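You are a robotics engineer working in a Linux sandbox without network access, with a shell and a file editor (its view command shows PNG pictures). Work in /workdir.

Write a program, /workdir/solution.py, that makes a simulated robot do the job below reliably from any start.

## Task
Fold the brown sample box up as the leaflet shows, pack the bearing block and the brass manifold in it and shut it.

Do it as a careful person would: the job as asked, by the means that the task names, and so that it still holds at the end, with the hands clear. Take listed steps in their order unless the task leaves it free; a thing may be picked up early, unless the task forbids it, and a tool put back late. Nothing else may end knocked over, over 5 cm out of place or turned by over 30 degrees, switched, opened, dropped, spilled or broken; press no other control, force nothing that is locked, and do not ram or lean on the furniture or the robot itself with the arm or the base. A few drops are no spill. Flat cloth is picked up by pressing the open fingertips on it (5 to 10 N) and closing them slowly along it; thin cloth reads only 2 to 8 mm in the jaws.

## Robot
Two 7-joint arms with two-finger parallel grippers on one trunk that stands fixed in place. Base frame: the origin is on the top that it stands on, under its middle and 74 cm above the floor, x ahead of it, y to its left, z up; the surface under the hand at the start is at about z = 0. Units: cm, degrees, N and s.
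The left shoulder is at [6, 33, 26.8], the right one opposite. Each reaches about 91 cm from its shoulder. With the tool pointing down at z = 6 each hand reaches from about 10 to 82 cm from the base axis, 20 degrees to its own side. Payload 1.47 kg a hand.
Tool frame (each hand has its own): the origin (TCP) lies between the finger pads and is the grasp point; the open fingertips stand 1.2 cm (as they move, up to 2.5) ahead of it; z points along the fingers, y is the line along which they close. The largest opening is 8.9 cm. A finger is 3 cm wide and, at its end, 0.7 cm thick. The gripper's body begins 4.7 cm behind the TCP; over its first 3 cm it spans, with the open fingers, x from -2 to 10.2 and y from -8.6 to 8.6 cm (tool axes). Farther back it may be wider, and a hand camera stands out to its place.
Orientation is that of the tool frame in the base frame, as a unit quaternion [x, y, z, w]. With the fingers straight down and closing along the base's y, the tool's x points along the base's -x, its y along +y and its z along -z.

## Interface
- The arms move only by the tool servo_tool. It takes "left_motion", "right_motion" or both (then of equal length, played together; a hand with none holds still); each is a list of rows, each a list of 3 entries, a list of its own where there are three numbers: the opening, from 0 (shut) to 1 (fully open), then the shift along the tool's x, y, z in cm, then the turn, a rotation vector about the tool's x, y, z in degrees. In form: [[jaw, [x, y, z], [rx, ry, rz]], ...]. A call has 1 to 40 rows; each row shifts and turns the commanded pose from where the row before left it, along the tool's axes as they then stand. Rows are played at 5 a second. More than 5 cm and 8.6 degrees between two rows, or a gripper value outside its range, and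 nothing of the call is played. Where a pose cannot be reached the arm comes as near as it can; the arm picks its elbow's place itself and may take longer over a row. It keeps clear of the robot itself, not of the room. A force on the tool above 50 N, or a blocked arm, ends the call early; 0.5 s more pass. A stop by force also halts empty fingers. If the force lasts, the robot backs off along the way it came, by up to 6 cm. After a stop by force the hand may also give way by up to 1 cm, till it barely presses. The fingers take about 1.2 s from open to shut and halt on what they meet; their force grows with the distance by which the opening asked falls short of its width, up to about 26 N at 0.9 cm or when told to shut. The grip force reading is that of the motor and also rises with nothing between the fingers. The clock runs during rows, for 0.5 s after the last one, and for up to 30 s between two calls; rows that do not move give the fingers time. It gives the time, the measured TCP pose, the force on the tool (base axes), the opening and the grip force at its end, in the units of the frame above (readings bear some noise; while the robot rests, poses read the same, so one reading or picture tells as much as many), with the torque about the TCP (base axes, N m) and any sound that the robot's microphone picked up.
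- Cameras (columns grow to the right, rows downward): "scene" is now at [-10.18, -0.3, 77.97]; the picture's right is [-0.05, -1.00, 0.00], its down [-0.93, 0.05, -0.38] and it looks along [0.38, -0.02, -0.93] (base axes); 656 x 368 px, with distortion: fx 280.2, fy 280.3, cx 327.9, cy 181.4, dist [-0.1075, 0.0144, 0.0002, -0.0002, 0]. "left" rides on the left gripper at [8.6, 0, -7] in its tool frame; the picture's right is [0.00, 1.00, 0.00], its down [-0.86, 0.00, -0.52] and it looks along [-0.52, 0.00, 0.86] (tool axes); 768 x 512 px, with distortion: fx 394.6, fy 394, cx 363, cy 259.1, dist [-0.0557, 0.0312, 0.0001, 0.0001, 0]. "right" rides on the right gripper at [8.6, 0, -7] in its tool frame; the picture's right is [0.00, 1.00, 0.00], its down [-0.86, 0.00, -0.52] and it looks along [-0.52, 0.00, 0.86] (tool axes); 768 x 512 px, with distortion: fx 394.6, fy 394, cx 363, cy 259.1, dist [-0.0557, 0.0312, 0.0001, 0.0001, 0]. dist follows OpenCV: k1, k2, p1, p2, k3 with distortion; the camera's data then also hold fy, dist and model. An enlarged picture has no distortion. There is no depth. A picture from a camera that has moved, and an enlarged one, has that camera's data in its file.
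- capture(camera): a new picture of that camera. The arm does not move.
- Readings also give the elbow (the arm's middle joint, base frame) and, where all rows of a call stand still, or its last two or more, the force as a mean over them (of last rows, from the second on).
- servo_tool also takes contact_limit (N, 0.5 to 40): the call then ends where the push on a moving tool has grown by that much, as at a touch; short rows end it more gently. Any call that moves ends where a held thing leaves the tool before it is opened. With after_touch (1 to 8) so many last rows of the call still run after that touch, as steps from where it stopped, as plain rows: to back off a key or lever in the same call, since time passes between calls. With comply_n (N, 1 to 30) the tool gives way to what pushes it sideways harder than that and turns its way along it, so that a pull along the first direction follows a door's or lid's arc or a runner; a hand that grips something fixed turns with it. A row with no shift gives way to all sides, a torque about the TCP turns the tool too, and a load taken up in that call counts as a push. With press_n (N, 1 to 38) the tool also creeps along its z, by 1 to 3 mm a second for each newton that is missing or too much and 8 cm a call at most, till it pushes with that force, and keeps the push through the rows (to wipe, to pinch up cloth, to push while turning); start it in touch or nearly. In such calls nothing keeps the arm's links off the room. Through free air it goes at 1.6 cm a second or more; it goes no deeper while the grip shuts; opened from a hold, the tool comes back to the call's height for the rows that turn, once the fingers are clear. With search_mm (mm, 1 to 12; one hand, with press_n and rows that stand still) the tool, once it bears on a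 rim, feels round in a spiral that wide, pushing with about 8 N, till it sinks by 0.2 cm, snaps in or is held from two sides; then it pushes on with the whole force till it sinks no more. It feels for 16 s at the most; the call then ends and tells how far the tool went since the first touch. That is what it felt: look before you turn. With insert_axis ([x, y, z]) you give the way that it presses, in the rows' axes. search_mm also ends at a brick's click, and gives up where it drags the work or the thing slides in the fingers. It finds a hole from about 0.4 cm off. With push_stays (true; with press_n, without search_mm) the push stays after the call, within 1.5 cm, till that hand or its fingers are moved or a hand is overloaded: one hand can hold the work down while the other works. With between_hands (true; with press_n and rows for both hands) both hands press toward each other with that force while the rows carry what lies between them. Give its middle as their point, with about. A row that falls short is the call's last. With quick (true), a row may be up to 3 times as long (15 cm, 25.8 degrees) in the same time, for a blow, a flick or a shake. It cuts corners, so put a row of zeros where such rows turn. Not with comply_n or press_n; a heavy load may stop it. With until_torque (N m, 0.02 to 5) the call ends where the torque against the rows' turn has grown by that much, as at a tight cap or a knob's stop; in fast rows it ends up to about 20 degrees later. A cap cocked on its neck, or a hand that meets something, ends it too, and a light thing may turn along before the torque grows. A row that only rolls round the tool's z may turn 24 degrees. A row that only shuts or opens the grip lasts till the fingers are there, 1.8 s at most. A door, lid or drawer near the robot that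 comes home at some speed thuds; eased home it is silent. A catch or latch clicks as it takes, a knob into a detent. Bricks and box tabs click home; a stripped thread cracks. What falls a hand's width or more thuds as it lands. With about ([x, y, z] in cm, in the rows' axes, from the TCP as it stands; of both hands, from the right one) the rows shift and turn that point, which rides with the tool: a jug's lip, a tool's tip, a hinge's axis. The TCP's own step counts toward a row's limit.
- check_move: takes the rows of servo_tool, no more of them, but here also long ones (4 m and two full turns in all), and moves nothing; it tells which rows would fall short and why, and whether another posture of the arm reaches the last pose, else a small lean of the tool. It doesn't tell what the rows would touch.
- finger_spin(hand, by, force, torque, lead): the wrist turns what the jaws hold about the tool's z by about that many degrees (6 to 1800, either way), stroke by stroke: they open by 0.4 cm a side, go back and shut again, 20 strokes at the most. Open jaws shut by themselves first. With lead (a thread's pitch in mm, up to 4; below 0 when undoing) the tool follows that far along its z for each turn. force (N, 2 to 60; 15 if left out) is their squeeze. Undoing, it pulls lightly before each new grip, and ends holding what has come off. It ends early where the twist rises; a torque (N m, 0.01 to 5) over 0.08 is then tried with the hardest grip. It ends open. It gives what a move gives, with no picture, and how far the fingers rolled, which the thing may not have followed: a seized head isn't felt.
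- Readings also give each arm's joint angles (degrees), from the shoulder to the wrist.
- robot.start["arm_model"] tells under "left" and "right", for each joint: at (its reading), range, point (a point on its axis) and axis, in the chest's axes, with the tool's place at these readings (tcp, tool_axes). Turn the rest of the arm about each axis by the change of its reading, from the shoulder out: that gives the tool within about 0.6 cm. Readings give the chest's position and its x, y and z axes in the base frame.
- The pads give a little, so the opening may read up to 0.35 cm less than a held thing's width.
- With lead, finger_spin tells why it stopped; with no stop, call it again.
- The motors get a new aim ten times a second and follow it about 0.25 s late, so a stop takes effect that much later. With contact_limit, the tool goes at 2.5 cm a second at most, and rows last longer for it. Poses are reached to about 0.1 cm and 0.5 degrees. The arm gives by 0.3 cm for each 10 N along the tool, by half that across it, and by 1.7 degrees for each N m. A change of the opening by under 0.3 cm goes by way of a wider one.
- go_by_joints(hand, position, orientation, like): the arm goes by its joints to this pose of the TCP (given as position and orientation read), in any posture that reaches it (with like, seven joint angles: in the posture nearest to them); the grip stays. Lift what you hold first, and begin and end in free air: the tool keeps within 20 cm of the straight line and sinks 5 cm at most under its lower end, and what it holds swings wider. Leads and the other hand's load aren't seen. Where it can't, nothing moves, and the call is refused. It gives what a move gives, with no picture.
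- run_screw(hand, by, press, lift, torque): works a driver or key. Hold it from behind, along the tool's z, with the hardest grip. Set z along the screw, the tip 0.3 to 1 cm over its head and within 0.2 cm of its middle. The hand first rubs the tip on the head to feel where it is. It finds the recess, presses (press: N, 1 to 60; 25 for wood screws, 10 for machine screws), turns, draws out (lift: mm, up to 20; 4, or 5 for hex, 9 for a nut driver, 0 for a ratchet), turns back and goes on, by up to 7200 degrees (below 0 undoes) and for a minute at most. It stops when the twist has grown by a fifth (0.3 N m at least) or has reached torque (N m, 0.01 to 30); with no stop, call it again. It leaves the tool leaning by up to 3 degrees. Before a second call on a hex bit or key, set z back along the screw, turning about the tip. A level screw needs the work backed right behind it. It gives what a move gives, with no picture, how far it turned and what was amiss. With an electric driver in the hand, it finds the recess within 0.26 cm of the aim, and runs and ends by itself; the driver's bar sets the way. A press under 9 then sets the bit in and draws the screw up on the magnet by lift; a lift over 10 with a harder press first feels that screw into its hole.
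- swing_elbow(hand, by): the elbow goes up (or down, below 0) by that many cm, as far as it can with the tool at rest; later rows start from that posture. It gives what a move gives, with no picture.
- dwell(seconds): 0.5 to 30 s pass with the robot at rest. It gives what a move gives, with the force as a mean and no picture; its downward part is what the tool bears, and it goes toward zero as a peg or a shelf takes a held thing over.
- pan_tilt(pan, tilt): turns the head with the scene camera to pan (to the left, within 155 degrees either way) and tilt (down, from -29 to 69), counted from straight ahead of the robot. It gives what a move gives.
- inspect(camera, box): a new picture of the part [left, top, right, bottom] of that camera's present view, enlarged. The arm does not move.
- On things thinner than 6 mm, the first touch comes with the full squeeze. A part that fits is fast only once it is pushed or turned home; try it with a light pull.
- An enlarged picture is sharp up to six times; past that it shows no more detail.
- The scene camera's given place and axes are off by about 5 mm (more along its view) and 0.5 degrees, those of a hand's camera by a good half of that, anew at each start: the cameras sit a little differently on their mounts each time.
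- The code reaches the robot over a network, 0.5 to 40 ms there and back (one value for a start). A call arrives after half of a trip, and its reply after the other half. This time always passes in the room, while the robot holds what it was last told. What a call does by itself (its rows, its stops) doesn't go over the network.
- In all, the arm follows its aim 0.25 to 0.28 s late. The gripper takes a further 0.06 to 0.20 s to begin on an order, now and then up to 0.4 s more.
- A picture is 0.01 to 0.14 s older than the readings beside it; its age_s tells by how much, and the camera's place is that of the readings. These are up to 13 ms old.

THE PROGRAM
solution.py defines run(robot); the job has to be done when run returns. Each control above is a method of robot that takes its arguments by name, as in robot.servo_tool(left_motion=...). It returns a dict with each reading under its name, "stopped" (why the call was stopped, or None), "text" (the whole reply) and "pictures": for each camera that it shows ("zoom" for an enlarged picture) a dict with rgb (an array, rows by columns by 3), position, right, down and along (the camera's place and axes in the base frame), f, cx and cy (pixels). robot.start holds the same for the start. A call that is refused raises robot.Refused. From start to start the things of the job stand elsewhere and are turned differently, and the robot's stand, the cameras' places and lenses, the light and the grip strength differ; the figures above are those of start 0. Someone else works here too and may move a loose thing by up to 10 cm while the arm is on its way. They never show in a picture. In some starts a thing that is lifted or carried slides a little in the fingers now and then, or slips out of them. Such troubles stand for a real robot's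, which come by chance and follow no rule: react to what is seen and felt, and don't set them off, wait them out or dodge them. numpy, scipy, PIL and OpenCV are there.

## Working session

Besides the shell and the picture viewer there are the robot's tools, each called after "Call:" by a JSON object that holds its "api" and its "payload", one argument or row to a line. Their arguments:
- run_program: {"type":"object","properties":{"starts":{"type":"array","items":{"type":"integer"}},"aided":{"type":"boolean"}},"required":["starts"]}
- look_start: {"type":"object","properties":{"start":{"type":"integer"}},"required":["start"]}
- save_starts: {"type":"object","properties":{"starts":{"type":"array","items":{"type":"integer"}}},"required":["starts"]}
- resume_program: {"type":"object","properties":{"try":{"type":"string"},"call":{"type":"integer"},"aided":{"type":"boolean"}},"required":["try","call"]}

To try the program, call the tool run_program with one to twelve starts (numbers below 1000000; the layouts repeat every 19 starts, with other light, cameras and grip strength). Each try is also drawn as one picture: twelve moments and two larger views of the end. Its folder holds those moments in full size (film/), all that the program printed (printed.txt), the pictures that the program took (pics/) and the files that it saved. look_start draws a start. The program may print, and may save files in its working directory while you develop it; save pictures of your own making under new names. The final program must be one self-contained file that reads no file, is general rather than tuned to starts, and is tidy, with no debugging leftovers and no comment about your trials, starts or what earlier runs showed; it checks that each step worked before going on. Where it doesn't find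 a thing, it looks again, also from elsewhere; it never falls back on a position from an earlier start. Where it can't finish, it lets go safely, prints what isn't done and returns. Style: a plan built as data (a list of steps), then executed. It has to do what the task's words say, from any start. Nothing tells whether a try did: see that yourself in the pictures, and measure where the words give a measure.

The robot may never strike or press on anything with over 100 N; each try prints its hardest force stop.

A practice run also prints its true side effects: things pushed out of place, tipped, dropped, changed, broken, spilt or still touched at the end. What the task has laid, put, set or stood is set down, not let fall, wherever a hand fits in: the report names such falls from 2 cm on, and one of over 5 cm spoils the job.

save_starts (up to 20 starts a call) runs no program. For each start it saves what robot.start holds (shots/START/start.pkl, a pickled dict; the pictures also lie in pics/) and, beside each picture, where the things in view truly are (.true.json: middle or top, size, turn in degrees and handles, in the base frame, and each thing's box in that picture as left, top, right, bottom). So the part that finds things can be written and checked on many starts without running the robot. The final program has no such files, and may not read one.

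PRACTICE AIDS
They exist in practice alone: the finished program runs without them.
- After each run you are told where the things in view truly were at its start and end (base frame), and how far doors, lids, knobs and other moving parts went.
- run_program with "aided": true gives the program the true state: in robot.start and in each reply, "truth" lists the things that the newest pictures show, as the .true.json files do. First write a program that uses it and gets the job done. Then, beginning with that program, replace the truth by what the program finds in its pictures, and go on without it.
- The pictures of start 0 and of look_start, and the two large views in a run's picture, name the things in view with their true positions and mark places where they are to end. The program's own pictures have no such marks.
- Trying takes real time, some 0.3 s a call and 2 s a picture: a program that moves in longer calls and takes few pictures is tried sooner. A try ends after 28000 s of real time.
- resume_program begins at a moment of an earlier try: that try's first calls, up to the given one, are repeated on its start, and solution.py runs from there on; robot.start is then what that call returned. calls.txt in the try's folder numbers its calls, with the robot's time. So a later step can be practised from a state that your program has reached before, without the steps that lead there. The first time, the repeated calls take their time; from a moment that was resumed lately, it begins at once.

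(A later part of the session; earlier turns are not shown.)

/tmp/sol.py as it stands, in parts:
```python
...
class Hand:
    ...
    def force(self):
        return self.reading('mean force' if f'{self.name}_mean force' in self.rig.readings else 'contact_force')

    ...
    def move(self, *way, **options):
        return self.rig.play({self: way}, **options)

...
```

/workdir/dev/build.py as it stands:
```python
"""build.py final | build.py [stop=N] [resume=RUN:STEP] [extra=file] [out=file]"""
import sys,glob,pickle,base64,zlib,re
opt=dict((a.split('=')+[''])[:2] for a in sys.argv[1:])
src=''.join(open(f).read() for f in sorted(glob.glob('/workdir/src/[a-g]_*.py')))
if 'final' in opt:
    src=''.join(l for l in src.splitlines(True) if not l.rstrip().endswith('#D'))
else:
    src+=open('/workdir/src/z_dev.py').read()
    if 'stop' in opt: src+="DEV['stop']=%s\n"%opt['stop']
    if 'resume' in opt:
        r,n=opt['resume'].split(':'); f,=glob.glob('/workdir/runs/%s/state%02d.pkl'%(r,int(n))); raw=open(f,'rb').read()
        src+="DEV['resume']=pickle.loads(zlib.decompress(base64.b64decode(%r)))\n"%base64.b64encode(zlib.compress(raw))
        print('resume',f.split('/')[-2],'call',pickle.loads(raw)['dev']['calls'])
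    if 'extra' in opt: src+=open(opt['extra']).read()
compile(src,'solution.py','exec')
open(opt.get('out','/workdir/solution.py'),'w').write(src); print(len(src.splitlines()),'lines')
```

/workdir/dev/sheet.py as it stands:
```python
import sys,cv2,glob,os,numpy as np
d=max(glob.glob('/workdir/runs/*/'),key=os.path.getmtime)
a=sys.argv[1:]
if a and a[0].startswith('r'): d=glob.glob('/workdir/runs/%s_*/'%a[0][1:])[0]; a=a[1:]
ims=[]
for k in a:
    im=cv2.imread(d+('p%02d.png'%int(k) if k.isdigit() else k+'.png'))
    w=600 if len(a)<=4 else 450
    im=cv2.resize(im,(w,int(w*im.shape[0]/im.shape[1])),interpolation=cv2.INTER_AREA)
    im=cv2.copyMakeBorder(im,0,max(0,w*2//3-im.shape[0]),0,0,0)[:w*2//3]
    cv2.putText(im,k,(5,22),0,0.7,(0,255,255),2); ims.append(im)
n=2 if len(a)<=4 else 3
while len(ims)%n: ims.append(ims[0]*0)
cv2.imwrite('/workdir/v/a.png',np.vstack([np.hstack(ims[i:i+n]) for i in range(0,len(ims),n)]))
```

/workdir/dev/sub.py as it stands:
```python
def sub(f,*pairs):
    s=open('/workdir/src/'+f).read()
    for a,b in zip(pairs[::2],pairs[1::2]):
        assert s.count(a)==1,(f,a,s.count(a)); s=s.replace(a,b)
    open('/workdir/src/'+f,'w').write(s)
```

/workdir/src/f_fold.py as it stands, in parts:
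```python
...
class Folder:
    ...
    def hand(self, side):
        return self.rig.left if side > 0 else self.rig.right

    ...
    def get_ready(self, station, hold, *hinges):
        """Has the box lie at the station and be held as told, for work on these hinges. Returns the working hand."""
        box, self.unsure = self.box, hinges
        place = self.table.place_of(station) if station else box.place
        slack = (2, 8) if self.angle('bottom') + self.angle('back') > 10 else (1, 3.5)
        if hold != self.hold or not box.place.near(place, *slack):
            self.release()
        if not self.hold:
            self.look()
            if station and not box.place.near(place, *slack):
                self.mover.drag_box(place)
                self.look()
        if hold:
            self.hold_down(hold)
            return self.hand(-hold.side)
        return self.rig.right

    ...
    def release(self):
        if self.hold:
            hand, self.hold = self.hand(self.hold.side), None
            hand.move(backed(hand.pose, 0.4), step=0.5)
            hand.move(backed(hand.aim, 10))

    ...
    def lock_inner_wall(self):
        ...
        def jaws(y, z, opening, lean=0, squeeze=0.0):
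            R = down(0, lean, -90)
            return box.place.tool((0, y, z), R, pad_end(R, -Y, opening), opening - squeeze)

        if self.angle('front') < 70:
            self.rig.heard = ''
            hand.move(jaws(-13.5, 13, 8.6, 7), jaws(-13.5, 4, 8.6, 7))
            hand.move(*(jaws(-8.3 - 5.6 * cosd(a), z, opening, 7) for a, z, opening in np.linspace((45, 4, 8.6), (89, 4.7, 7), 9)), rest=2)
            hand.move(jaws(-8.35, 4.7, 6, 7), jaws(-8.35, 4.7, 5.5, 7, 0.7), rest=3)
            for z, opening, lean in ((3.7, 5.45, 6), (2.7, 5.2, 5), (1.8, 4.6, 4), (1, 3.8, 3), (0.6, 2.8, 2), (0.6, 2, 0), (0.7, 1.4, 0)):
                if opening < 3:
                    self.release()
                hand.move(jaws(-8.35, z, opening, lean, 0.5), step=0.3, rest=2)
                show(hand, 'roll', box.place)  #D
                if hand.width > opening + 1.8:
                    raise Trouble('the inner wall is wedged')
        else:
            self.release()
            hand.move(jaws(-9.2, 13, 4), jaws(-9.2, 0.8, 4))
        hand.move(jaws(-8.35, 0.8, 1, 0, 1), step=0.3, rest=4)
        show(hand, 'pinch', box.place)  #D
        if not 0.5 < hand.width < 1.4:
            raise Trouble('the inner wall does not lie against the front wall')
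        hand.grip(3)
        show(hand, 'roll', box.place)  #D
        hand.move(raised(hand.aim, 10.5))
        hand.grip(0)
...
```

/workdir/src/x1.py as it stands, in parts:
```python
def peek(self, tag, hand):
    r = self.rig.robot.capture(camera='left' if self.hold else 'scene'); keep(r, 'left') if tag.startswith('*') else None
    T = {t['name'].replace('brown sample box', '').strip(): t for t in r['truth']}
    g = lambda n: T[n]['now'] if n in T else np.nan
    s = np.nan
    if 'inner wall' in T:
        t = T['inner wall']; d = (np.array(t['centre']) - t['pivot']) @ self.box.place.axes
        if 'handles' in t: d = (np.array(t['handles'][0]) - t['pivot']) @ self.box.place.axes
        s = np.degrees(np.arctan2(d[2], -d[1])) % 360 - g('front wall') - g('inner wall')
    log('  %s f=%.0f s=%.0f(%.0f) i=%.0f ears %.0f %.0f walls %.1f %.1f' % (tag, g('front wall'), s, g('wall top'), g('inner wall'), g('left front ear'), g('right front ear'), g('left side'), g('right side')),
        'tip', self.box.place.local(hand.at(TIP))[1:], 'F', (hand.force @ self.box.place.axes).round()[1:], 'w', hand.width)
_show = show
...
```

Call:
{"api": "resume_program", "payload": {
  "try": "067_start29",
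  "call": 278,
  "aided": true
}}

```text
start 29: the program ran to its end; ended at 580 s after 55 calls; force stops 0; side effects: none; picture: runs/074_start29/film.png
truly, at the start (base frame, cm): brown sample box middle [15.3, -13.6, 0.2], turned 2.0 degrees; brown sample box inside top [15.3, -13.4, 0.3], turned 2.0 degrees; brass manifold middle [30.4, 34.0, 0.9], turned 74.0 degrees; leaflet middle [41.2, 0.6, 13.3], turned -95.0 degrees; stapler arm middle [39.5, -30.9, 4.1], turned to -0.0 degrees (shut 0.0, open 9.0); stapler middle [39.5, -31.0, 1.6], turned 77.0 degrees; brown sample box right lid wing middle [24.7, 8.5, 0.2], turned to 0.0 degrees (shut 90.0, open 0.0); brown sample box right front ear middle [27.1, -23.9, 0.2], turned to -0.0 degrees (shut 90.0, open 0.0); brown sample box right back ear middle [26.2, -2.4, 0.2], turned to 0.0 degrees (shut 90.0, open 0.0); brown sample box right side middle [26.7, -13.1, 0.2], turned to -0.0 degrees (shut 90.0, open 0.0); brown sample box lid middle [14.4, 7.7, 0.2], turned to 0.0 degrees (shut 90.0, open 0.0); brown sample box lid flap middle [14.0, 17.6, 0.2], turned to 0.0 degrees (shut 90.0, open 0.0); brown sample box front wall middle [15.7, -24.5, 0.2], turned to -0.0 degrees (shut 90.0, open 0.0); brown sample box wall top middle [15.9, -27.6, 0.2], turned to -0.0 degrees (shut 90.0, open 0.0); brown sample box inner wall middle [16.0, -30.6, 0.2], turned to -0.0 degrees (shut 90.0, open 0.0); brown sample box back wall middle [14.8, -2.7, 0.2], turned to -0.0 degrees (shut 90.0, open 0.0)
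truly, at the end (base frame, cm): brown sample box middle [27.3, -1.6, 0.2], turned -2.0 degrees; bearing block middle [58.2, -34.1, 0.9], turned 135.0 degrees; brown sample box inside top [27.3, -1.4, 0.3], turned -2.0 degrees; brass manifold middle [30.0, 42.0, 0.9], turned 74.0 degrees; brown sample box wall top middle [27.0, -9.4, 5.8], turned to 69.7 degrees (shut 90.0, open 0.0); brown sample box lid flap middle [28.3, 29.7, 0.2], turned to 0.1 degrees (shut 90.0, open 0.0); brown sample box lid middle [27.9, 19.7, 0.2], turned to 0.0 degrees (shut 90.0, open 0.0); brown sample box front wall middle [27.0, -9.7, 2.9], turned to 89.8 degrees (shut 90.0, open 0.0); stapler arm middle [39.9, -34.1, 4.1], turned to -0.0 degrees (shut 0.0, open 9.0); brown sample box inner wall middle [27.1, -9.0, 3.2], turned to 108.3 degrees (shut 90.0, open 0.0); brown sample box left front ear middle [21.2, -9.2, 3.0], turned to 89.6 degrees (shut 90.0, open 0.0); brown sample box right lid wing middle [38.3, 19.8, 0.2], turned to 0.1 degrees (shut 90.0, open 0.0); brown sample box left lid wing middle [17.6, 20.4, 0.2], turned to 0.1 degrees (shut 90.0, open 0.0); stapler middle [39.8, -34.1, 1.6], turned 30.0 degrees; brown sample box left back ear middle [21.7, 6.7, 3.0], turned to 84.7 degrees (shut 90.0, open 0.0); brown sample box right back ear middle [33.3, 6.3, 3.0], turned to 85.6 degrees (shut 90.0, open 0.0)
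truly, parts that move: stapler arm turns from 0 (shut) to 9 (open) degrees: -0 at the start, -0 to -0 on the way, -0 at the end; brown sample box right lid wing turns from 90 (shut) to 0 (open) degrees: 0 at the start, 0 to 0.1 on the way, 0.1 at the end; brown sample box right front ear turns from 90 (shut) to 0 (open) degrees: -0 at the start, -0 to 94.7 on the way, 89.6 at the end; brown sample box right back ear turns from 90 (shut) to 0 (open) degrees: 0 at the start, 0 to 86 on the way, 85.6 at the end; brown sample box right side turns from 90 (shut) to 0 (open) degrees: -0 at the start, -0 to 90 on the way, 88.3 at the end; brown sample box lid turns from 90 (shut) to 0 (open) degrees: 0 at the start, -0.4 to 0.3 on the way, 0 at the end; brown sample box lid flap turns from 90 (shut) to 0 (open) degrees: 0 at the start, 0 to 0.1 on the way, 0.1 at the end; brown sample box front wall turns from 90 (shut) to 0 (open) degrees: -0 at the start, -0 to 90.6 on the way, 89.8 at the end
```

```bash
cd /workdir; cut -c1-150 $(ls -d runs/*/ | tail -1)log.txt | sed -e 's/  */ /g' | tail -32; cat src/b_vision.py
```

```text
 494 == 13 roll the inner wall over the ears call 278 real 1
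 507 creased f=86 s=85(85) i=26 ears 89 89 walls 88.5 88.5 tip [-5.77 5.3 ] F [1. 7.] w 0.01
 509 creased f=88 s=93(94) i=26 ears 90 90 walls 89.4 89.4 tip [-5.74 5. ] F [2. 7.] w 0.01
 519 curled f=90 s=97(98) i=53 ears 90 90 walls 90.0 90.0 tip [-4.37 2.18] F [2. 4.] w 0.01
 525 [62r] f=52 i=28 s=57
 525 <62> box (27.2 -2.6 -1.9) err -0.02 0.10 0.1 nw=87 fw=85 fbe=88 ffe=88 nfe=88 nbe=88 f=48 s=57 i=29 sh 1.00
 525 <62> box (27.2 -2.6 -1.9) err -0.02 0.11 0.1 sh 1.00
 525 == 14 click the tabs home call 290 real 42
 535 roll f=88 s=45(45) i=46 ears 89 90 walls 85.7 84.7 tip [-5.52 4.48] F [-7. 20.] w 6.0
 537 roll f=85 s=57(58) i=52 ears 89 89 walls 85.7 84.7 tip [-5.79 3.07] F [-9. 13.] w 5.76
 538 roll f=86 s=54(53) i=68 ears 89 89 walls 85.7 85.4 tip [-5.91 2.13] F [-2. 7.] w 5.29
 540 roll f=88 s=56(56) i=94 ears 89 89 walls 86.4 86.4 tip [-6.64 1.08] F [-4. 2.] w 3.5
 545 roll f=89 s=74(73) i=92 ears nan 90 walls 88.0 88.0 tip [-6.72 0.72] F [0. 0.] w 2.31
 546 roll f=89 s=74(74) i=98 ears nan 90 walls 88.2 88.2 tip [-7.16 0.61] F [-0. 0.] w 1.72
 548 roll f=90 s=71(69) i=109 ears nan 90 walls 88.3 88.3 tip [-7.5 0.75] F [-0. 0.] w 1.06
 549 pinch f=90 s=70(70) i=110 ears nan 90 walls 88.3 88.3 tip [-7.7 0.81] F [-0. 0.] w 0.89
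 550 roll f=90 s=70(70) i=109 ears nan 90 walls 88.4 88.4 tip [-7.7 0.81] F [ 0. -0.] w 3.04
 558 press f=90 s=70(70) i=109 ears nan 90 walls 88.3 88.3 tip [-7.56 5.66] F [-3. 14.] w 0.0
 563 press f=90 s=69(70) i=109 ears nan 90 walls 88.3 88.3 tip [-7.54 5.66] F [-2. 14.] w 0.0
 570 press f=90 s=69(70) i=108 ears nan 90 walls 88.3 88.3 tip [-7.5 5.67] F [-2. 15.] w 0.0
 577 elbow l tip [27.45 7.76 19.63] err [ 0.09 -0.16 -0.22] F [1 0 0] w 0.0 [ 46 -44 -10 162 22 46 23]
 580 [63l] s=70 f=90 i=108 nfe=90 ffe=90
 580 <64> box (27.3 -1.6 -1.8) err -0.02 -0.02 0.2 nw=90 fw=89 f=76 s=86 i=93 sh 1.00
 580 <64> box (27.3 -1.6 -1.8) err -0.01 -0.01 0.2 sh 1.00
 580 TROUBLE the tabs have not clicked home
 580 l tip [ 0.01 28.85 24.84] err [ 0.06 -0.18 -0.16] F [0 0 0] w 0.0 [ 2 -52 9 150 7 82 94]
 580 r tip [ -0.2 -22.86 24.94] err [-0.11 0.11 -0.06] F [1 0 0] w 0.0 [ 14 -54 6 150 5 83 108]
 580 PRINT Not done: click the tabs home; fold the back wall; fold the far wing; fold the near wing; fold the f
 580 END call 333 real 127
# ---------------------------------------------------------------- the things

Panel = namedtuple('Panel', 'outline parent hinge out', defaults=[None, (0, 0), 0])


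class Shape:
    """Flat convex panels of one colour. Each hinges on its parent and lies toward the azimuth out when flat."""

    def __init__(self, colour, panels, low, high, grain, period=360):
        self.colour, self.panels, self.grain, self.period = colour, panels, grain, period
        self.corners, self.rims, self.within, self.without = {}, {}, {}, {}
        for name, panel in panels.items():
            self.corners[name] = np.vstack([at_height(panel.outline, z) for z in (low, high)])
            ends = at_height(panel.outline, 0)
            rim = [(a + part * (b - a), unit(b - a)) for a, b in zip(ends, np.roll(ends, 1, axis=0))
                   for part in np.linspace(0, 1, int(np.linalg.norm(b - a) / (0.7 * grain)) + 2)[1:-1]]
            points, along = np.array(rim).transpose(1, 0, 2)
            self.rims[name] = np.stack([points + low * Z, points + high * Z, points + low * Z + 0.1 * along], axis=1)
            outward = np.cross(along, Z)
            outward *= grain * np.sign(((points - ends.mean(axis=0)) * outward).sum(axis=1, keepdims=True))
            self.within[name] = np.vstack([points - outward + z * Z for z in (low, high)])
            self.without[name] = np.vstack([points + 1.3 * outward + z * Z for z in (low, high)])
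        for name, points in self.without.items():
            self.without[name] = points[~footprint(self.corners.values(), points, grain / 2)]

    def posed(self, parts, place, angles):
        """Points given for each flat panel, where they lie with the hinges at these angles."""
        frames = {None: (place.axes, place.origin)}
        for name, panel in self.panels.items():
            R, shift = frames[panel.parent]
            if angles.get(name):
                hinge, swing = np.r_[panel.hinge, CARD / 2], turn(heading(panel.out - 90), angles[name])
                R, shift = R @ swing, shift + R @ (hinge - swing @ hinge)
            frames[name] = R, shift
        return [parts[name] @ frames[name][0].T + frames[name][1] for name in parts]


class Thing:
    """A shape where it was last seen; home is where it was first found, and lost whether it may since have gone elsewhere."""

    def __init__(self, name, shape, angles=(), place=None):
        self.name, self.shape, self.angles = name, shape, dict(angles)
        self.place = self.home = place
        self.lost = False

    def corners(self, place=None):
        return self.shape.posed(self.shape.corners, place or self.place, self.angles)

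    def swept(self, to):
        """Points whose hull covers the thing on its straight way to a place."""
        return np.vstack([part for share in (0, 0.33, 0.67, 1) for part in self.corners(self.place.toward(to, share))])

    def rim(self, place=None, angles=None):
        return np.vstack(self.shape.posed(self.shape.rims, place or self.place, angles or self.angles))


def blank_panels():
    panels = {
        'bottom': Panel(rectangle(-8.65, 8.65, -8.15, 8.15), None, (0, 8.15), -90),
        'front': Panel(rectangle(-8.45, 8.45, -13.7, -8.15), 'bottom', (0, -8.15), -90),
        'strip': Panel(rectangle(-8.35, 8.35, -14.4, -13.7), 'front', (0, -13.7), -90),
        'inner': Panel([(-7.95, -19.6), (7.95, -19.6), (8.3, -14.4), (-8.3, -14.4)], 'strip', (0, -14.4), -90),
        'back': Panel(rectangle(-8.1, 8.1, 8.15, 13.7), None, (0, 8.15), 90),
        'lid': Panel(rectangle(-8.2, 8.2, 13.7, 28.9), 'back', (0, 13.7), 90),
        'flap': Panel([(-7.55, 28.9), (7.55, 28.9), (6.4, 33.4), (-6.4, 33.4)], 'lid', (0, 28.9), 90)}
    ear = np.array([(8.8, 7.85), (13.75, 7.85), (13.75, 12), (12.75, 13.9), (8.8, 13.9)])
    wing = np.array([(8.2, 14.4), (10.2, 15.3), (11.9, 17.3), (12.65, 19.5), (12.65, 26.4), (8.2, 28.1)])
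    for side, s in (('far', 1), ('near', -1)):
        panels[f'{side} wall'] = Panel(rectangle(8.65 * s, 13.9 * s, -8.1, 8.1), 'bottom', (8.65 * s, 0), 90 - 90 * s)
        panels[f'{side} tab'] = Panel(rectangle(3.1 * s, 6.3 * s, -19.9, -17.5), 'inner')
        panels[f'{side} wing'] = Panel(wing * (s, 1), 'lid', (8.2 * s, 0), 90 - 90 * s)
        for end, e in (('back', 1), ('front', -1)):
            panels[f'{side} {end} ear'] = Panel(ear * (s, e), f'{side} wall', (0, 7.85 * e), 90 * e)
    return panels


def brick(colour, length, width, low, high, grain=0.5):
    return Shape(colour, {'body': Panel(rectangle(-length / 2, length / 2, -width / 2, width / 2))}, low, high, grain, 180)


CARD = 0.3
AGREED = 0.7                     # share of a silhouette that has to agree with the views
BLANK = Shape('card', blank_panels(), 0, CARD, 1.1)
BLOCK = brick('pale', 8.4, 4.4, 0, 1.7)
MANIFOLD = brick('pale', 6.0, 3.2, 0, 1.7)
STAPLER = brick('red', 14.6, 3.4, 3.4, 5.2)
RAIL = brick('blue', 1.0, 100, 0, 8, 1.0)
LEAFLET = Shape('pale', {'foot': Panel(rectangle(-9.5, 9.7, -21, 21)),
                         'board': Panel(rectangle(-9.5, 21, -21, 21), 'foot', (-9.5, 0))}, 0, CARD, 1.4)
POST = brick('pale', 10, 9, 0, 70, 5)
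FOOT = Shape('pale', {'body': Panel([7 * heading(azimuth)[:2] for azimuth in range(0, 360, 45)])}, 0, 20, 3)


# ---------------------------------------------------------------- seeing

def ramp(value, zero, one):
    return np.clip((value - zero) / (one - zero), 0, 1)


def sample(image, pixels):
    u, v = (np.float32(np.atleast_2d(pixels[..., i])) for i in (0, 1))
    return cv2.remap(image, u, v, cv2.INTER_LINEAR).reshape(pixels.shape[:-1])


class Camera:
    """What is learnt of a camera: the table's tint in it, and how it sits on its mount (shift and turn)."""

    def __init__(self, name):
        self.name, self.tint, self.mount = name, None, np.zeros(6)
        self.trust = 0.2 if name == 'scene' else 1.0

    def slack(self, shape):
        """How far an edge may lie from where it is expected."""
        return 0.25 if self.mount.any() else max(0.25, 0.55 * shape.grain)


class View:
    """One picture. For each colour, its score is 1 where that shows, -1 on its background and 0 where neither does."""

    def __init__(self, camera, picture):
        self.camera, self.position = camera, np.array(picture['position'])
        self.axes = np.column_stack([picture['right'], picture['down'], picture['along']])
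        self.focal, self.centre = np.array([picture['f'], picture['fy']]), np.array([picture['cx'], picture['cy']])
        self.distortion = picture['dist'][:2]
        rgb = cv2.GaussianBlur(np.float32(picture['rgb']), (0, 0), 0.7)
        logs, light = np.log(rgb + 4), rgb[..., 1]
        tints = logs[..., ::2] - logs[..., 1:2]
        if camera.tint is None:
            pixels = self.project(grid_of(10, 45, -25, 35, 1))
            seen = np.dstack([sample(tints[..., i].copy(), pixels) for i in (0, 1)])
            camera.tint = np.median(seen[np.abs(seen[..., 0] + 0.32) < 0.12], axis=0)
        red, blue = np.float32(tints - camera.tint).transpose(2, 0, 1)
        lit = ramp(rgb.max(axis=2), 35, 50)
        ground = lit * ramp(np.hypot(np.maximum(red, 0), blue), 0.13, 0.05)
        table = ground * ramp(red, -0.14, -0.08)
        brownish = lit * ramp(np.abs(blue + 0.55 * np.maximum(red, 0) + 0.03), 0.16, 0.11) * ramp(light, 240, 220)
        glare = ramp(light / (np.vdot(light, table) + 1e4) * (table.sum() + 70), 1.5, 1.7)
        crimson = lit * ramp(red, 0.5, 0.7) * ramp(blue, -0.3, -0.2)
        steel = lit * ramp(blue - 0.7 * red, 0.06, 0.12) * ramp(blue, 0.05, 0.1)
        others = np.maximum.reduce([ground, brownish * (1 - glare), crimson, steel])
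        self.scores = {'card': brownish * (2 * ramp(red, 0.05, 0.29) - 1), 'red': 2 * crimson - 1, 'blue': steel - ground,
                       'pale': ramp(light, 45, 70) * (1 - others) - others, 'table': table}

    def project(self, points, mount=None):
        mount = self.camera.mount if mount is None else mount
        local = (points - self.position) @ (self.axes @ Rotation.from_rotvec(np.radians(mount[3:])).as_matrix()) - mount[:3]
        flat = np.clip(local[..., :2] / np.maximum(local[..., 2:], 0.5), -4, 4)
        radius = np.minimum((flat ** 2).sum(axis=-1, keepdims=True), 2.5)
        return flat * (1 + radius * (self.distortion[0] + radius * self.distortion[1])) * self.focal + self.centre

    def cover(self, rims):
        """Which pixels these panels would fill."""
        mask = np.zeros(self.scores['card'].shape, np.float32)
        for rim in rims:
            cv2.fillConvexPoly(mask, cv2.convexHull(np.int32(16 * self.project(rim.reshape(-1, 3)))), 1, shift=4)
        return mask

    def silhouette(self, thing, angles=None):
        shape, angles = thing.shape, angles or thing.angles
        rims = shape.posed(shape.rims, thing.place, angles)
        corners = shape.posed(shape.corners, thing.place, angles)
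        return self.cover(np.vstack([rim[:, :2].reshape(-1, 3), ends]) for rim, ends in zip(rims, corners))

    def edges(self, thing, reach):
        """For the points of the thing's rim that lie on its silhouette, the edge found within reach of each."""
        rim = thing.rim()
        size = (rim[:, 0] - self.position) @ self.axes[:, 2] / self.focal[0]
        slit = 2 * int(np.clip(0.45 / np.median(size), 1, 10)) + 1
        mask = cv2.morphologyEx(self.silhouette(thing), cv2.MORPH_CLOSE, np.ones((slit, slit)))
        low, high, ahead = self.project(rim).transpose(1, 0, 2)
        normal = (ahead - low)[:, ::-1] * (1, -1)
        normal /= np.linalg.norm(normal, axis=1, keepdims=True) + 1e-9
        middle, spare = (low + high) / 2, np.abs(((high - low) * normal).sum(axis=1, keepdims=True)) / 2 + 2
        outward = sample(mask, middle - spare * normal) - sample(mask, middle + spare * normal)
        normal *= np.sign(outward)[:, None]
        face = np.int32(((high - low) * normal).sum(axis=1) > 0)
        pixel = np.where(face[:, None], high, low)
        inside = ((pixel > 6) & (pixel < np.array(mask.shape[::-1]) - 6)).all(axis=1)
        index = np.flatnonzero((np.abs(outward) > 0.9) & inside)
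        if len(index) == 0:
            return Edges(index, index, np.zeros((0, 2)), np.zeros((0, 2)), np.zeros(0), 0, 0)
        face, pixel, normal, size = face[index], pixel[index], normal[index], size[index]
        span = int(np.clip(reach / np.median(size), 2, 50))
        steps = np.arange(-span - 3, span + 4)
        profile = sample(self.scores[thing.shape.colour], pixel[:, None] + steps[:, None] * normal[:, None])
        window = np.lib.stride_tricks.sliding_window_view(profile, 7, axis=1)
        step = window[..., :2].mean(axis=2) - window[..., 5:].mean(axis=2)
        best = (step - 0.4 * np.abs(steps[3:-3]) / span).argmax(axis=1)
        rows = np.arange(len(index))
        offset = best - span + window[rows, best, 1:6].sum(axis=1) / 2
        found = step[rows, best] > 1.3
        right = found & (np.abs(offset) * size < self.camera.slack(thing.shape) + size)
        wrong = ~right & ((profile[:, 0] < -0.5) | (profile[:, -1] > 0.5))
        return Edges(index[found], face[found], (pixel + offset[:, None] * normal)[found], normal[found],
                     size[found], right.sum(), wrong.sum())


Edges = namedtuple('Edges', 'index face pixel normal size right wrong')


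def fit(thing, views, hinges=(), cameras=(), reaches=(1.5, 0.8, 0.4)):
    """Lays the thing's silhouette on the edges in the views by its place, these hinges and these cameras' mounts.

    Returns the share of the silhouette that agrees with the views, 0 if too little of it shows.
    """
    def unpack(values):
        mounts = dict(zip(cameras, values[3 + len(hinges):].reshape(-1, 6)))
        return Place(*values[:3]), {**thing.angles, **dict(zip(hinges, values[3:]))}, mounts

    def misses(values):
        place, angles, mounts = unpack(values)
        rim = thing.rim(place, angles)
        return np.concatenate([(values - prior) * stiffness] + [
            ((view.project(rim[e.index, e.face], mounts.get(view.camera)) - e.pixel) * e.normal).sum(axis=1)
            * e.size * view.camera.trust for view, e in zip(views, edges)])

    values = np.concatenate([thing.place, [thing.angles.get(name, 0) for name in hinges]] + [c.mount for c in cameras])
    stiffness = np.r_[0.05, 0.05, 0.02, np.full(len(hinges), 0.004), np.full(6 * len(cameras), 0.3)]
    prior = np.r_[values[:3 + len(hinges)], np.zeros(6 * len(cameras))]
    for reach in reaches:
        edges = [view.edges(thing, reach) for view in views]
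        values = least_squares(misses, values, loss='soft_l1', f_scale=0.08, x_scale=0.05 / np.minimum(stiffness, 0.05), max_nfev=6).x
        values[3:3 + len(hinges)] = values[3:3 + len(hinges)].clip(-25, 120)
        thing.place, thing.angles, mounts = unpack(values)
        for camera, mount in mounts.items():
            camera.mount = mount
    edges = [view.edges(thing, view.camera.slack(thing.shape) + 0.15) for view in views]
    right, wrong = (sum(getattr(e, count) * view.camera.trust for view, e in zip(views, edges)) for count in ('right', 'wrong'))
    return right / (right + wrong) if sum(e.right for e in edges) >= min(30, 0.4 * len(thing.rim())) else 0


def guess_angles(thing, views, changes):
    """Makes that change of the hinges' angles, if any, with which the silhouette covers the thing's colour best."""
    def cover(angles):
        return (sum(np.vdot(view.silhouette(thing, angles), view.scores[thing.shape.colour]) for view in views)
                - 2 * sum(abs(angle - thing.angles.get(hinge, 0)) for hinge, angle in angles.items()))
    thing.angles = max([{**thing.angles, **change} for change in ({}, *changes)], key=cover)


def search(thing, views, area, yaws, hidden=()):
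    """The likeliest places in the area (x0, x1, y0, y1): a view shows the thing's colour there and its background around."""
    shape = thing.shape
    body, ring = (np.vstack(shape.posed(points, BASE, thing.angles)) for points in (shape.within, shape.without))
    pick = np.random.default_rng(0).permutation
    body, ring = pick(body)[:80], pick(ring)[:80]
    points, weights = np.vstack([body, ring]), np.r_[np.full(len(body), 1 / len(body)), np.full(len(ring), -1 / len(ring))]
    levels, pitch = np.round(points[:, 2].clip(0) / 0.85) * 0.85, shape.grain
    pad = int(np.linalg.norm(points, axis=1).max() / pitch) + 2
    grid = grid_of(area[0] - pad * pitch, area[1] + pad * pitch, area[2] - pad * pitch, area[3] + pad * pitch, pitch)
    rows, columns = np.array(grid.shape[:2]) - 2 * pad
    found = []
    for view in views:
        score = view.scores[shape.colour].copy()
        for other in hidden:
            score[cv2.dilate(view.silhouette(other), np.ones((5, 5))) > 0] = 0
        plans = {z: sample(score, view.project(grid + z * Z)) for z in set(levels)}
        for yaw in yaws:
            total = np.zeros((rows, columns), np.float32)
            cells = np.int32(np.round(Place(0, 0, yaw).world(points)[:, :2] / pitch)) + pad
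            for (i, j), z, weight in zip(cells, levels, np.float32(weights)):
                total += weight * plans[z][i:i + rows, j:j + columns]
            i, j = np.unravel_index(total.argmax(), total.shape)
            found.append((total[i, j] + 0.2 * view.camera.trust, Place(*grid[i + pad, j + pad, :2], yaw), view))
    best = []
    for score, place, view in sorted(found, key=lambda entry: -entry[0]):
        if score > 0.6 and not any(view is seen_in and place.near(other, 3, 20) for _, other, seen_in in best):
            best.append((score, place, view))
    return best[:5]


def find(thing, views, area, yaws, hidden=(), hinges=()):
    """Searches for the thing and fits it. Returns whether it was found; if not, it stays where it was."""
    yaw, angles, fits = (thing.place or BASE).yaw, thing.angles, [(0, thing.place, thing.angles)]
    for score, place, view in search(thing, views, area, yaws, hidden):
        thing.place, thing.angles = place._replace(yaw=yaw + wrap(place.yaw - yaw, thing.shape.period)), angles
        share = fit(thing, [view], hinges, reaches=thing.shape.grain * np.array([2.5, 2, 1.5, 0.8]))
        if share > AGREED:
            fits.append((share + score / 2, thing.place, thing.angles))
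            thing.share = getattr(thing, 'share', []) + [(round(share, 2), round(float(score), 2), view.camera.name[0], np.round(thing.place))]  #D
    merit, thing.place, thing.angles = max(fits, key=lambda entry: entry[0])
    return merit > 0
```

```bash
cd /workdir; python - <<'E'
exec(open('dev/sub.py').read())
sub('f_fold.py',"""                if opening < 3:
                    self.release()
""","","""            self.release()
            hand.move(jaws(-9.2, 13, 4), jaws(-9.2, 0.8, 4))""","""            hand.move(jaws(-9.2, 13, 4), jaws(-9.2, 0.8, 4))""")
s=open('src/x1.py').read()
s=s.replace("'w', hand.width)","'w', hand.width, 'box', T['']['centre'] if '' in T else '', 'L', self.rig.left.force.round())")
open('src/x1.py','w').write(s)
E
python dev/build.py resume=067_start29:13 stop=15 extra=src/x1.py
```

```text
resume 067_start29 call 278
1769 lines
```

Call:
{"api": "resume_program", "payload": {
  "try": "067_start29",
  "call": 278,
  "aided": true
}}

```text
start 29: the program ran to its end; ended at 560 s after 41 calls; force stops 0; side effects: sb box is still touched; picture: runs/075_start29/film.png
truly, at the start (base frame, cm): brown sample box middle [15.3, -13.6, 0.2], turned 2.0 degrees; brown sample box inside top [15.3, -13.4, 0.3], turned 2.0 degrees; brass manifold middle [30.4, 34.0, 0.9], turned 74.0 degrees; leaflet middle [41.2, 0.6, 13.3], turned -95.0 degrees; stapler arm middle [39.5, -30.9, 4.1], turned to -0.0 degrees (shut 0.0, open 9.0); stapler middle [39.5, -31.0, 1.6], turned 77.0 degrees; brown sample box right lid wing middle [24.7, 8.5, 0.2], turned to 0.0 degrees (shut 90.0, open 0.0); brown sample box right front ear middle [27.1, -23.9, 0.2], turned to -0.0 degrees (shut 90.0, open 0.0); brown sample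 box right back ear middle [26.2, -2.4, 0.2], turned to 0.0 degrees (shut 90.0, open 0.0); brown sample box right side middle [26.7, -13.1, 0.2], turned to -0.0 degrees (shut 90.0, open 0.0); brown sample box lid middle [14.4, 7.7, 0.2], turned to 0.0 degrees (shut 90.0, open 0.0); brown sample box lid flap middle [14.0, 17.6, 0.2], turned to 0.0 degrees (shut 90.0, open 0.0); brown sample box front wall middle [15.7, -24.5, 0.2], turned to -0.0 degrees (shut 90.0, open 0.0); brown sample box wall top middle [15.9, -27.6, 0.2], turned to -0.0 degrees (shut 90.0, open 0.0); brown sample box inner wall middle [16.0, -30.6, 0.2], turned to -0.0 degrees (shut 90.0, open 0.0); brown sample box back wall middle [14.8, -2.7, 0.2], turned to -0.0 degrees (shut 90.0, open 0.0)
truly, at the end (base frame, cm): brown sample box middle [27.2, -2.6, 0.1], turned -2.0 degrees; bearing block middle [58.2, -34.1, 0.9], turned 135.0 degrees; brown sample box inside top [27.2, -2.5, 0.3], turned -2.0 degrees; brass manifold middle [30.0, 42.0, 0.9], turned 74.0 degrees; brown sample box back wall middle [27.6, 8.3, 0.2], turned to 0.4 degrees (shut 90.0, open 0.0); brown sample box left back ear middle [21.7, 5.6, 3.0], turned to 85.0 degrees (shut 90.0, open 0.0); brown sample box right back ear middle [33.3, 5.2, 3.0], turned to 85.9 degrees (shut 90.0, open 0.0); brown sample box left side middle [18.5, -2.3, 2.9], turned to 88.8 degrees (shut 90.0, open 0.0); brown sample box right side middle [35.9, -2.9, 2.9], turned to 88.8 degrees (shut 90.0, open 0.0); brown sample box inner wall middle [26.9, -10.1, 3.0], turned to 97.3 degrees (shut 90.0, open 0.0); brown sample box lid middle [27.9, 18.7, 0.2], turned to -0.4 degrees (shut 90.0, open 0.0); brown sample box front wall middle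 [26.9, -10.8, 2.9], turned to 89.5 degrees (shut 90.0, open 0.0); brown sample box wall top middle [26.9, -10.5, 5.7], turned to 81.8 degrees (shut 90.0, open 0.0); brown sample box right front ear middle [32.7, -10.7, 3.0], turned to 89.6 degrees (shut 90.0, open 0.0); brown sample box left lid wing middle [17.6, 19.4, 0.2], turned to 0.1 degrees (shut 90.0, open 0.0); brown sample box lid flap middle [28.3, 28.6, 0.2], turned to 0.1 degrees (shut 90.0, open 0.0)
truly, parts that move: stapler arm turns from 0 (shut) to 9 (open) degrees: -0 at the start, -0 to -0 on the way, -0 at the end; brown sample box right lid wing turns from 90 (shut) to 0 (open) degrees: 0 at the start, 0 to 0 on the way, 0 at the end; brown sample box right front ear turns from 90 (shut) to 0 (open) degrees: -0 at the start, -0 to 94.9 on the way, 89.6 at the end; brown sample box right back ear turns from 90 (shut) to 0 (open) degrees: 0 at the start, 0 to 86 on the way, 85.9 at the end; brown sample box right side turns from 90 (shut) to 0 (open) degrees: -0 at the start, -0 to 90.1 on the way, 88.8 at the end; brown sample box lid turns from 90 (shut) to 0 (open) degrees: 0 at the start, -0.4 to 0 on the way, -0.4 at the end; brown sample box lid flap turns from 90 (shut) to 0 (open) degrees: 0 at the start, 0 to 0.1 on the way, 0.1 at the end; brown sample box front wall turns from 90 (shut) to 0 (open) degrees: -0 at the start, -0 to 90.6 on the way, 89.5 at the end
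```

```bash
cd /workdir; cut -c1-180 $(ls -d runs/*/ | tail -1)log.txt | sed -e 's/  */ /g' | tail -26; python dev/sheet.py r067 1 2>/dev/null; python - <<'E'
import cv2,numpy as np
ims=[cv2.imread('/workdir/runs/067_start25/p%02d.png'%k) for k in (3,6)]
print([i.shape for i in ims]); cv2.imwrite('/workdir/v/a.png',np.hstack(ims))
E
```

```text
 494 == 13 roll the inner wall over the ears call 278 real 1
 507 creased f=86 s=81(81) i=29 ears 89 89 walls 87.9 87.9 tip [-5.77 5.39] F [2. 8.] w 0.01 box [27.2, -2.7, 0.1] L [-0. 1. 30.]
 509 creased f=87 s=90(90) i=28 ears 89 89 walls 89.4 89.4 tip [-5.73 5.04] F [1. 9.] w 0.01 box [27.2, -2.7, 0.1] L [ 0. 1. 30.]
 519 curled f=90 s=98(98) i=52 ears 90 90 walls 90.0 90.1 tip [-4.36 2.19] F [2. 4.] w 0.01 box [27.2, -2.7, 0.1] L [ 0. 1. 30.]
 525 [62r] f=52 i=28 s=57
 525 <62> box (27.2 -2.6 -1.8) err -0.02 0.07 0.2 nw=87 fw=85 fbe=88 ffe=88 nfe=88 nbe=88 f=48 s=57 i=29 sh 1.00
 525 <62> box (27.2 -2.6 -1.8) err -0.02 0.10 0.2 sh 1.00
 525 == 14 click the tabs home call 290 real 55
 534 roll f=88 s=44(45) i=45 ears 89 90 walls 85.6 84.6 tip [-5.5 4.47] F [-7. 20.] w 5.98 box [27.2, -2.7, 0.1] L [ 0. 1. 30.]
 536 roll f=85 s=58(58) i=50 ears 89 89 walls 85.6 84.7 tip [-5.77 3.11] F [-8. 13.] w 5.74 box [27.2, -2.7, 0.1] L [ 0. 1. 30.]
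 538 roll f=86 s=56(56) i=65 ears 89 89 walls 85.6 85.3 tip [-5.88 2.11] F [-2. 7.] w 5.3 box [27.2, -2.7, 0.1] L [ 0. 1. 30.]
 540 roll f=88 s=53(52) i=97 ears 89 89 walls 86.0 86.0 tip [-6.62 1.05] F [-2. 1.] w 3.54 box [27.2, -2.7, 0.1] L [-0. 1. 30.]
 541 roll f=89 s=60(59) i=102 ears 90 90 walls 87.1 87.1 tip [-7.12 0.77] F [-9. 6.] w 2.55 box [27.2, -2.7, 0.1] L [ 1. 1. 30.]
 543 roll f=90 s=73(72) i=100 ears 90 90 walls 88.2 88.2 tip [-7.53 0.63] F [-9. 2.] w 1.61 box [27.2, -2.7, 0.1] L [ 0. 1. 30.]
 545 roll f=90 s=70(70) i=108 ears 90 90 walls 88.2 88.2 tip [-7.76 0.62] F [-7. 0.] w 1.16 box [27.2, -2.6, 0.1] L [ 0. 2. 30.]
 547 pinch f=90 s=72(71) i=110 ears 90 90 walls 88.4 88.4 tip [-7.86 0.63] F [-4. 0.] w 0.93 box [27.2, -2.6, 0.2] L [ 0. 2. 30.]
 548 roll f=90 s=75(75) i=104 ears 90 90 walls 88.5 88.5 tip [-7.85 0.63] F [ 0. -0.] w 2.98 box [27.2, -2.6, 0.1] L [ 0. 2. 30.]
 555 >> heard: click, click
 555 press f=90 s=81(82) i=98 ears 91 91 walls 88.8 88.8 tip [-7.5 5.79] F [-2. 16.] w 0.01 box [27.2, -2.6, 0.1] L [ 0. 2. 30.]
 560 [63r] nw=89 fw=89 i=97 f=90 s=82 nfe=90 ffe=90
 560 <63> box (27.2 -2.9 -1.9) err 0.02 -0.33 0.1 nw=90 fw=90 f=101 s=86 i=93 sh 1.00
 560 <63> box (27.2 -2.9 -1.9) err 0.02 -0.33 0.1 f=107 sh 1.00
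 560 PRINT The box is folded, packed and shut.
 560 END call 319 real 133
[(368, 656, 3), (368, 656, 3)]
```

View /workdir/v/a.png

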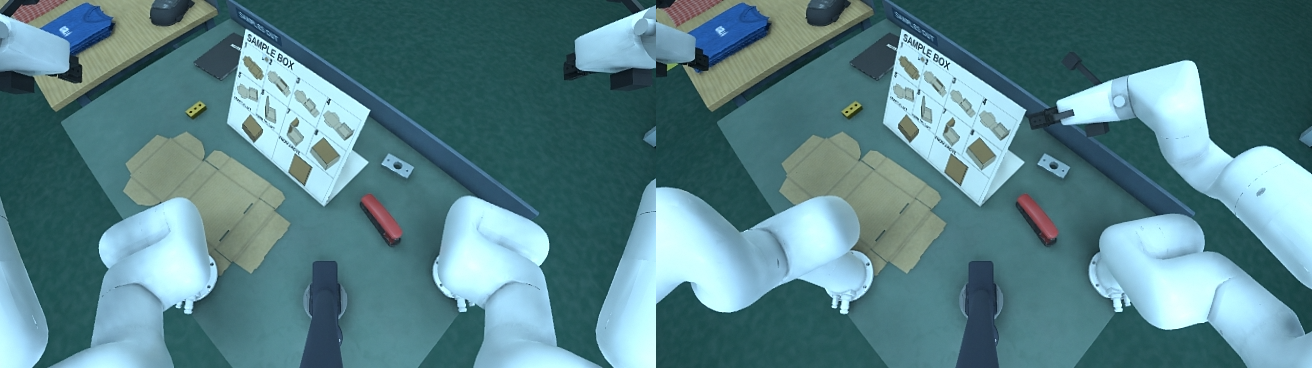

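```bash
cd /workdir && ls && wc -l src/*.py && ls dev && ls tries 2>/dev/null | tail -20
```

```text
dev
pics
runs
shots
solution.py
src
start0
v
  177 src/a_geom.py
  283 src/b_vision.py
  230 src/c_arm.py
  140 src/d_table.py
  249 src/e_moves.py
  422 src/f_fold.py
  181 src/g_job.py
   20 src/x1.py
   65 src/z_dev.py
 1767 total
build.py
drags.py
dry.py
dryall.sh
e1.py
e10.py
e11.py
e12.py
e13.py
e14.py
e15.py
e16.py
e17.py
e18.py
e19.py
e2.py
e20.py
e3.py
e4.py
e5.py
e6.py
e7.py
e8.py
e9.py
kin0.py
lg.sh
lib0.py
lib1.py
lifts.py
mk.sh
pr.sh
prim.py
prim2.py
sheet.py
sub.py
survey_sheet.py
t.py
t2.py
t3.py
t4.py
tv1.py
tv2.py
tv3.py
tv4.py
tv5.py
vis.py
vlib.py
```

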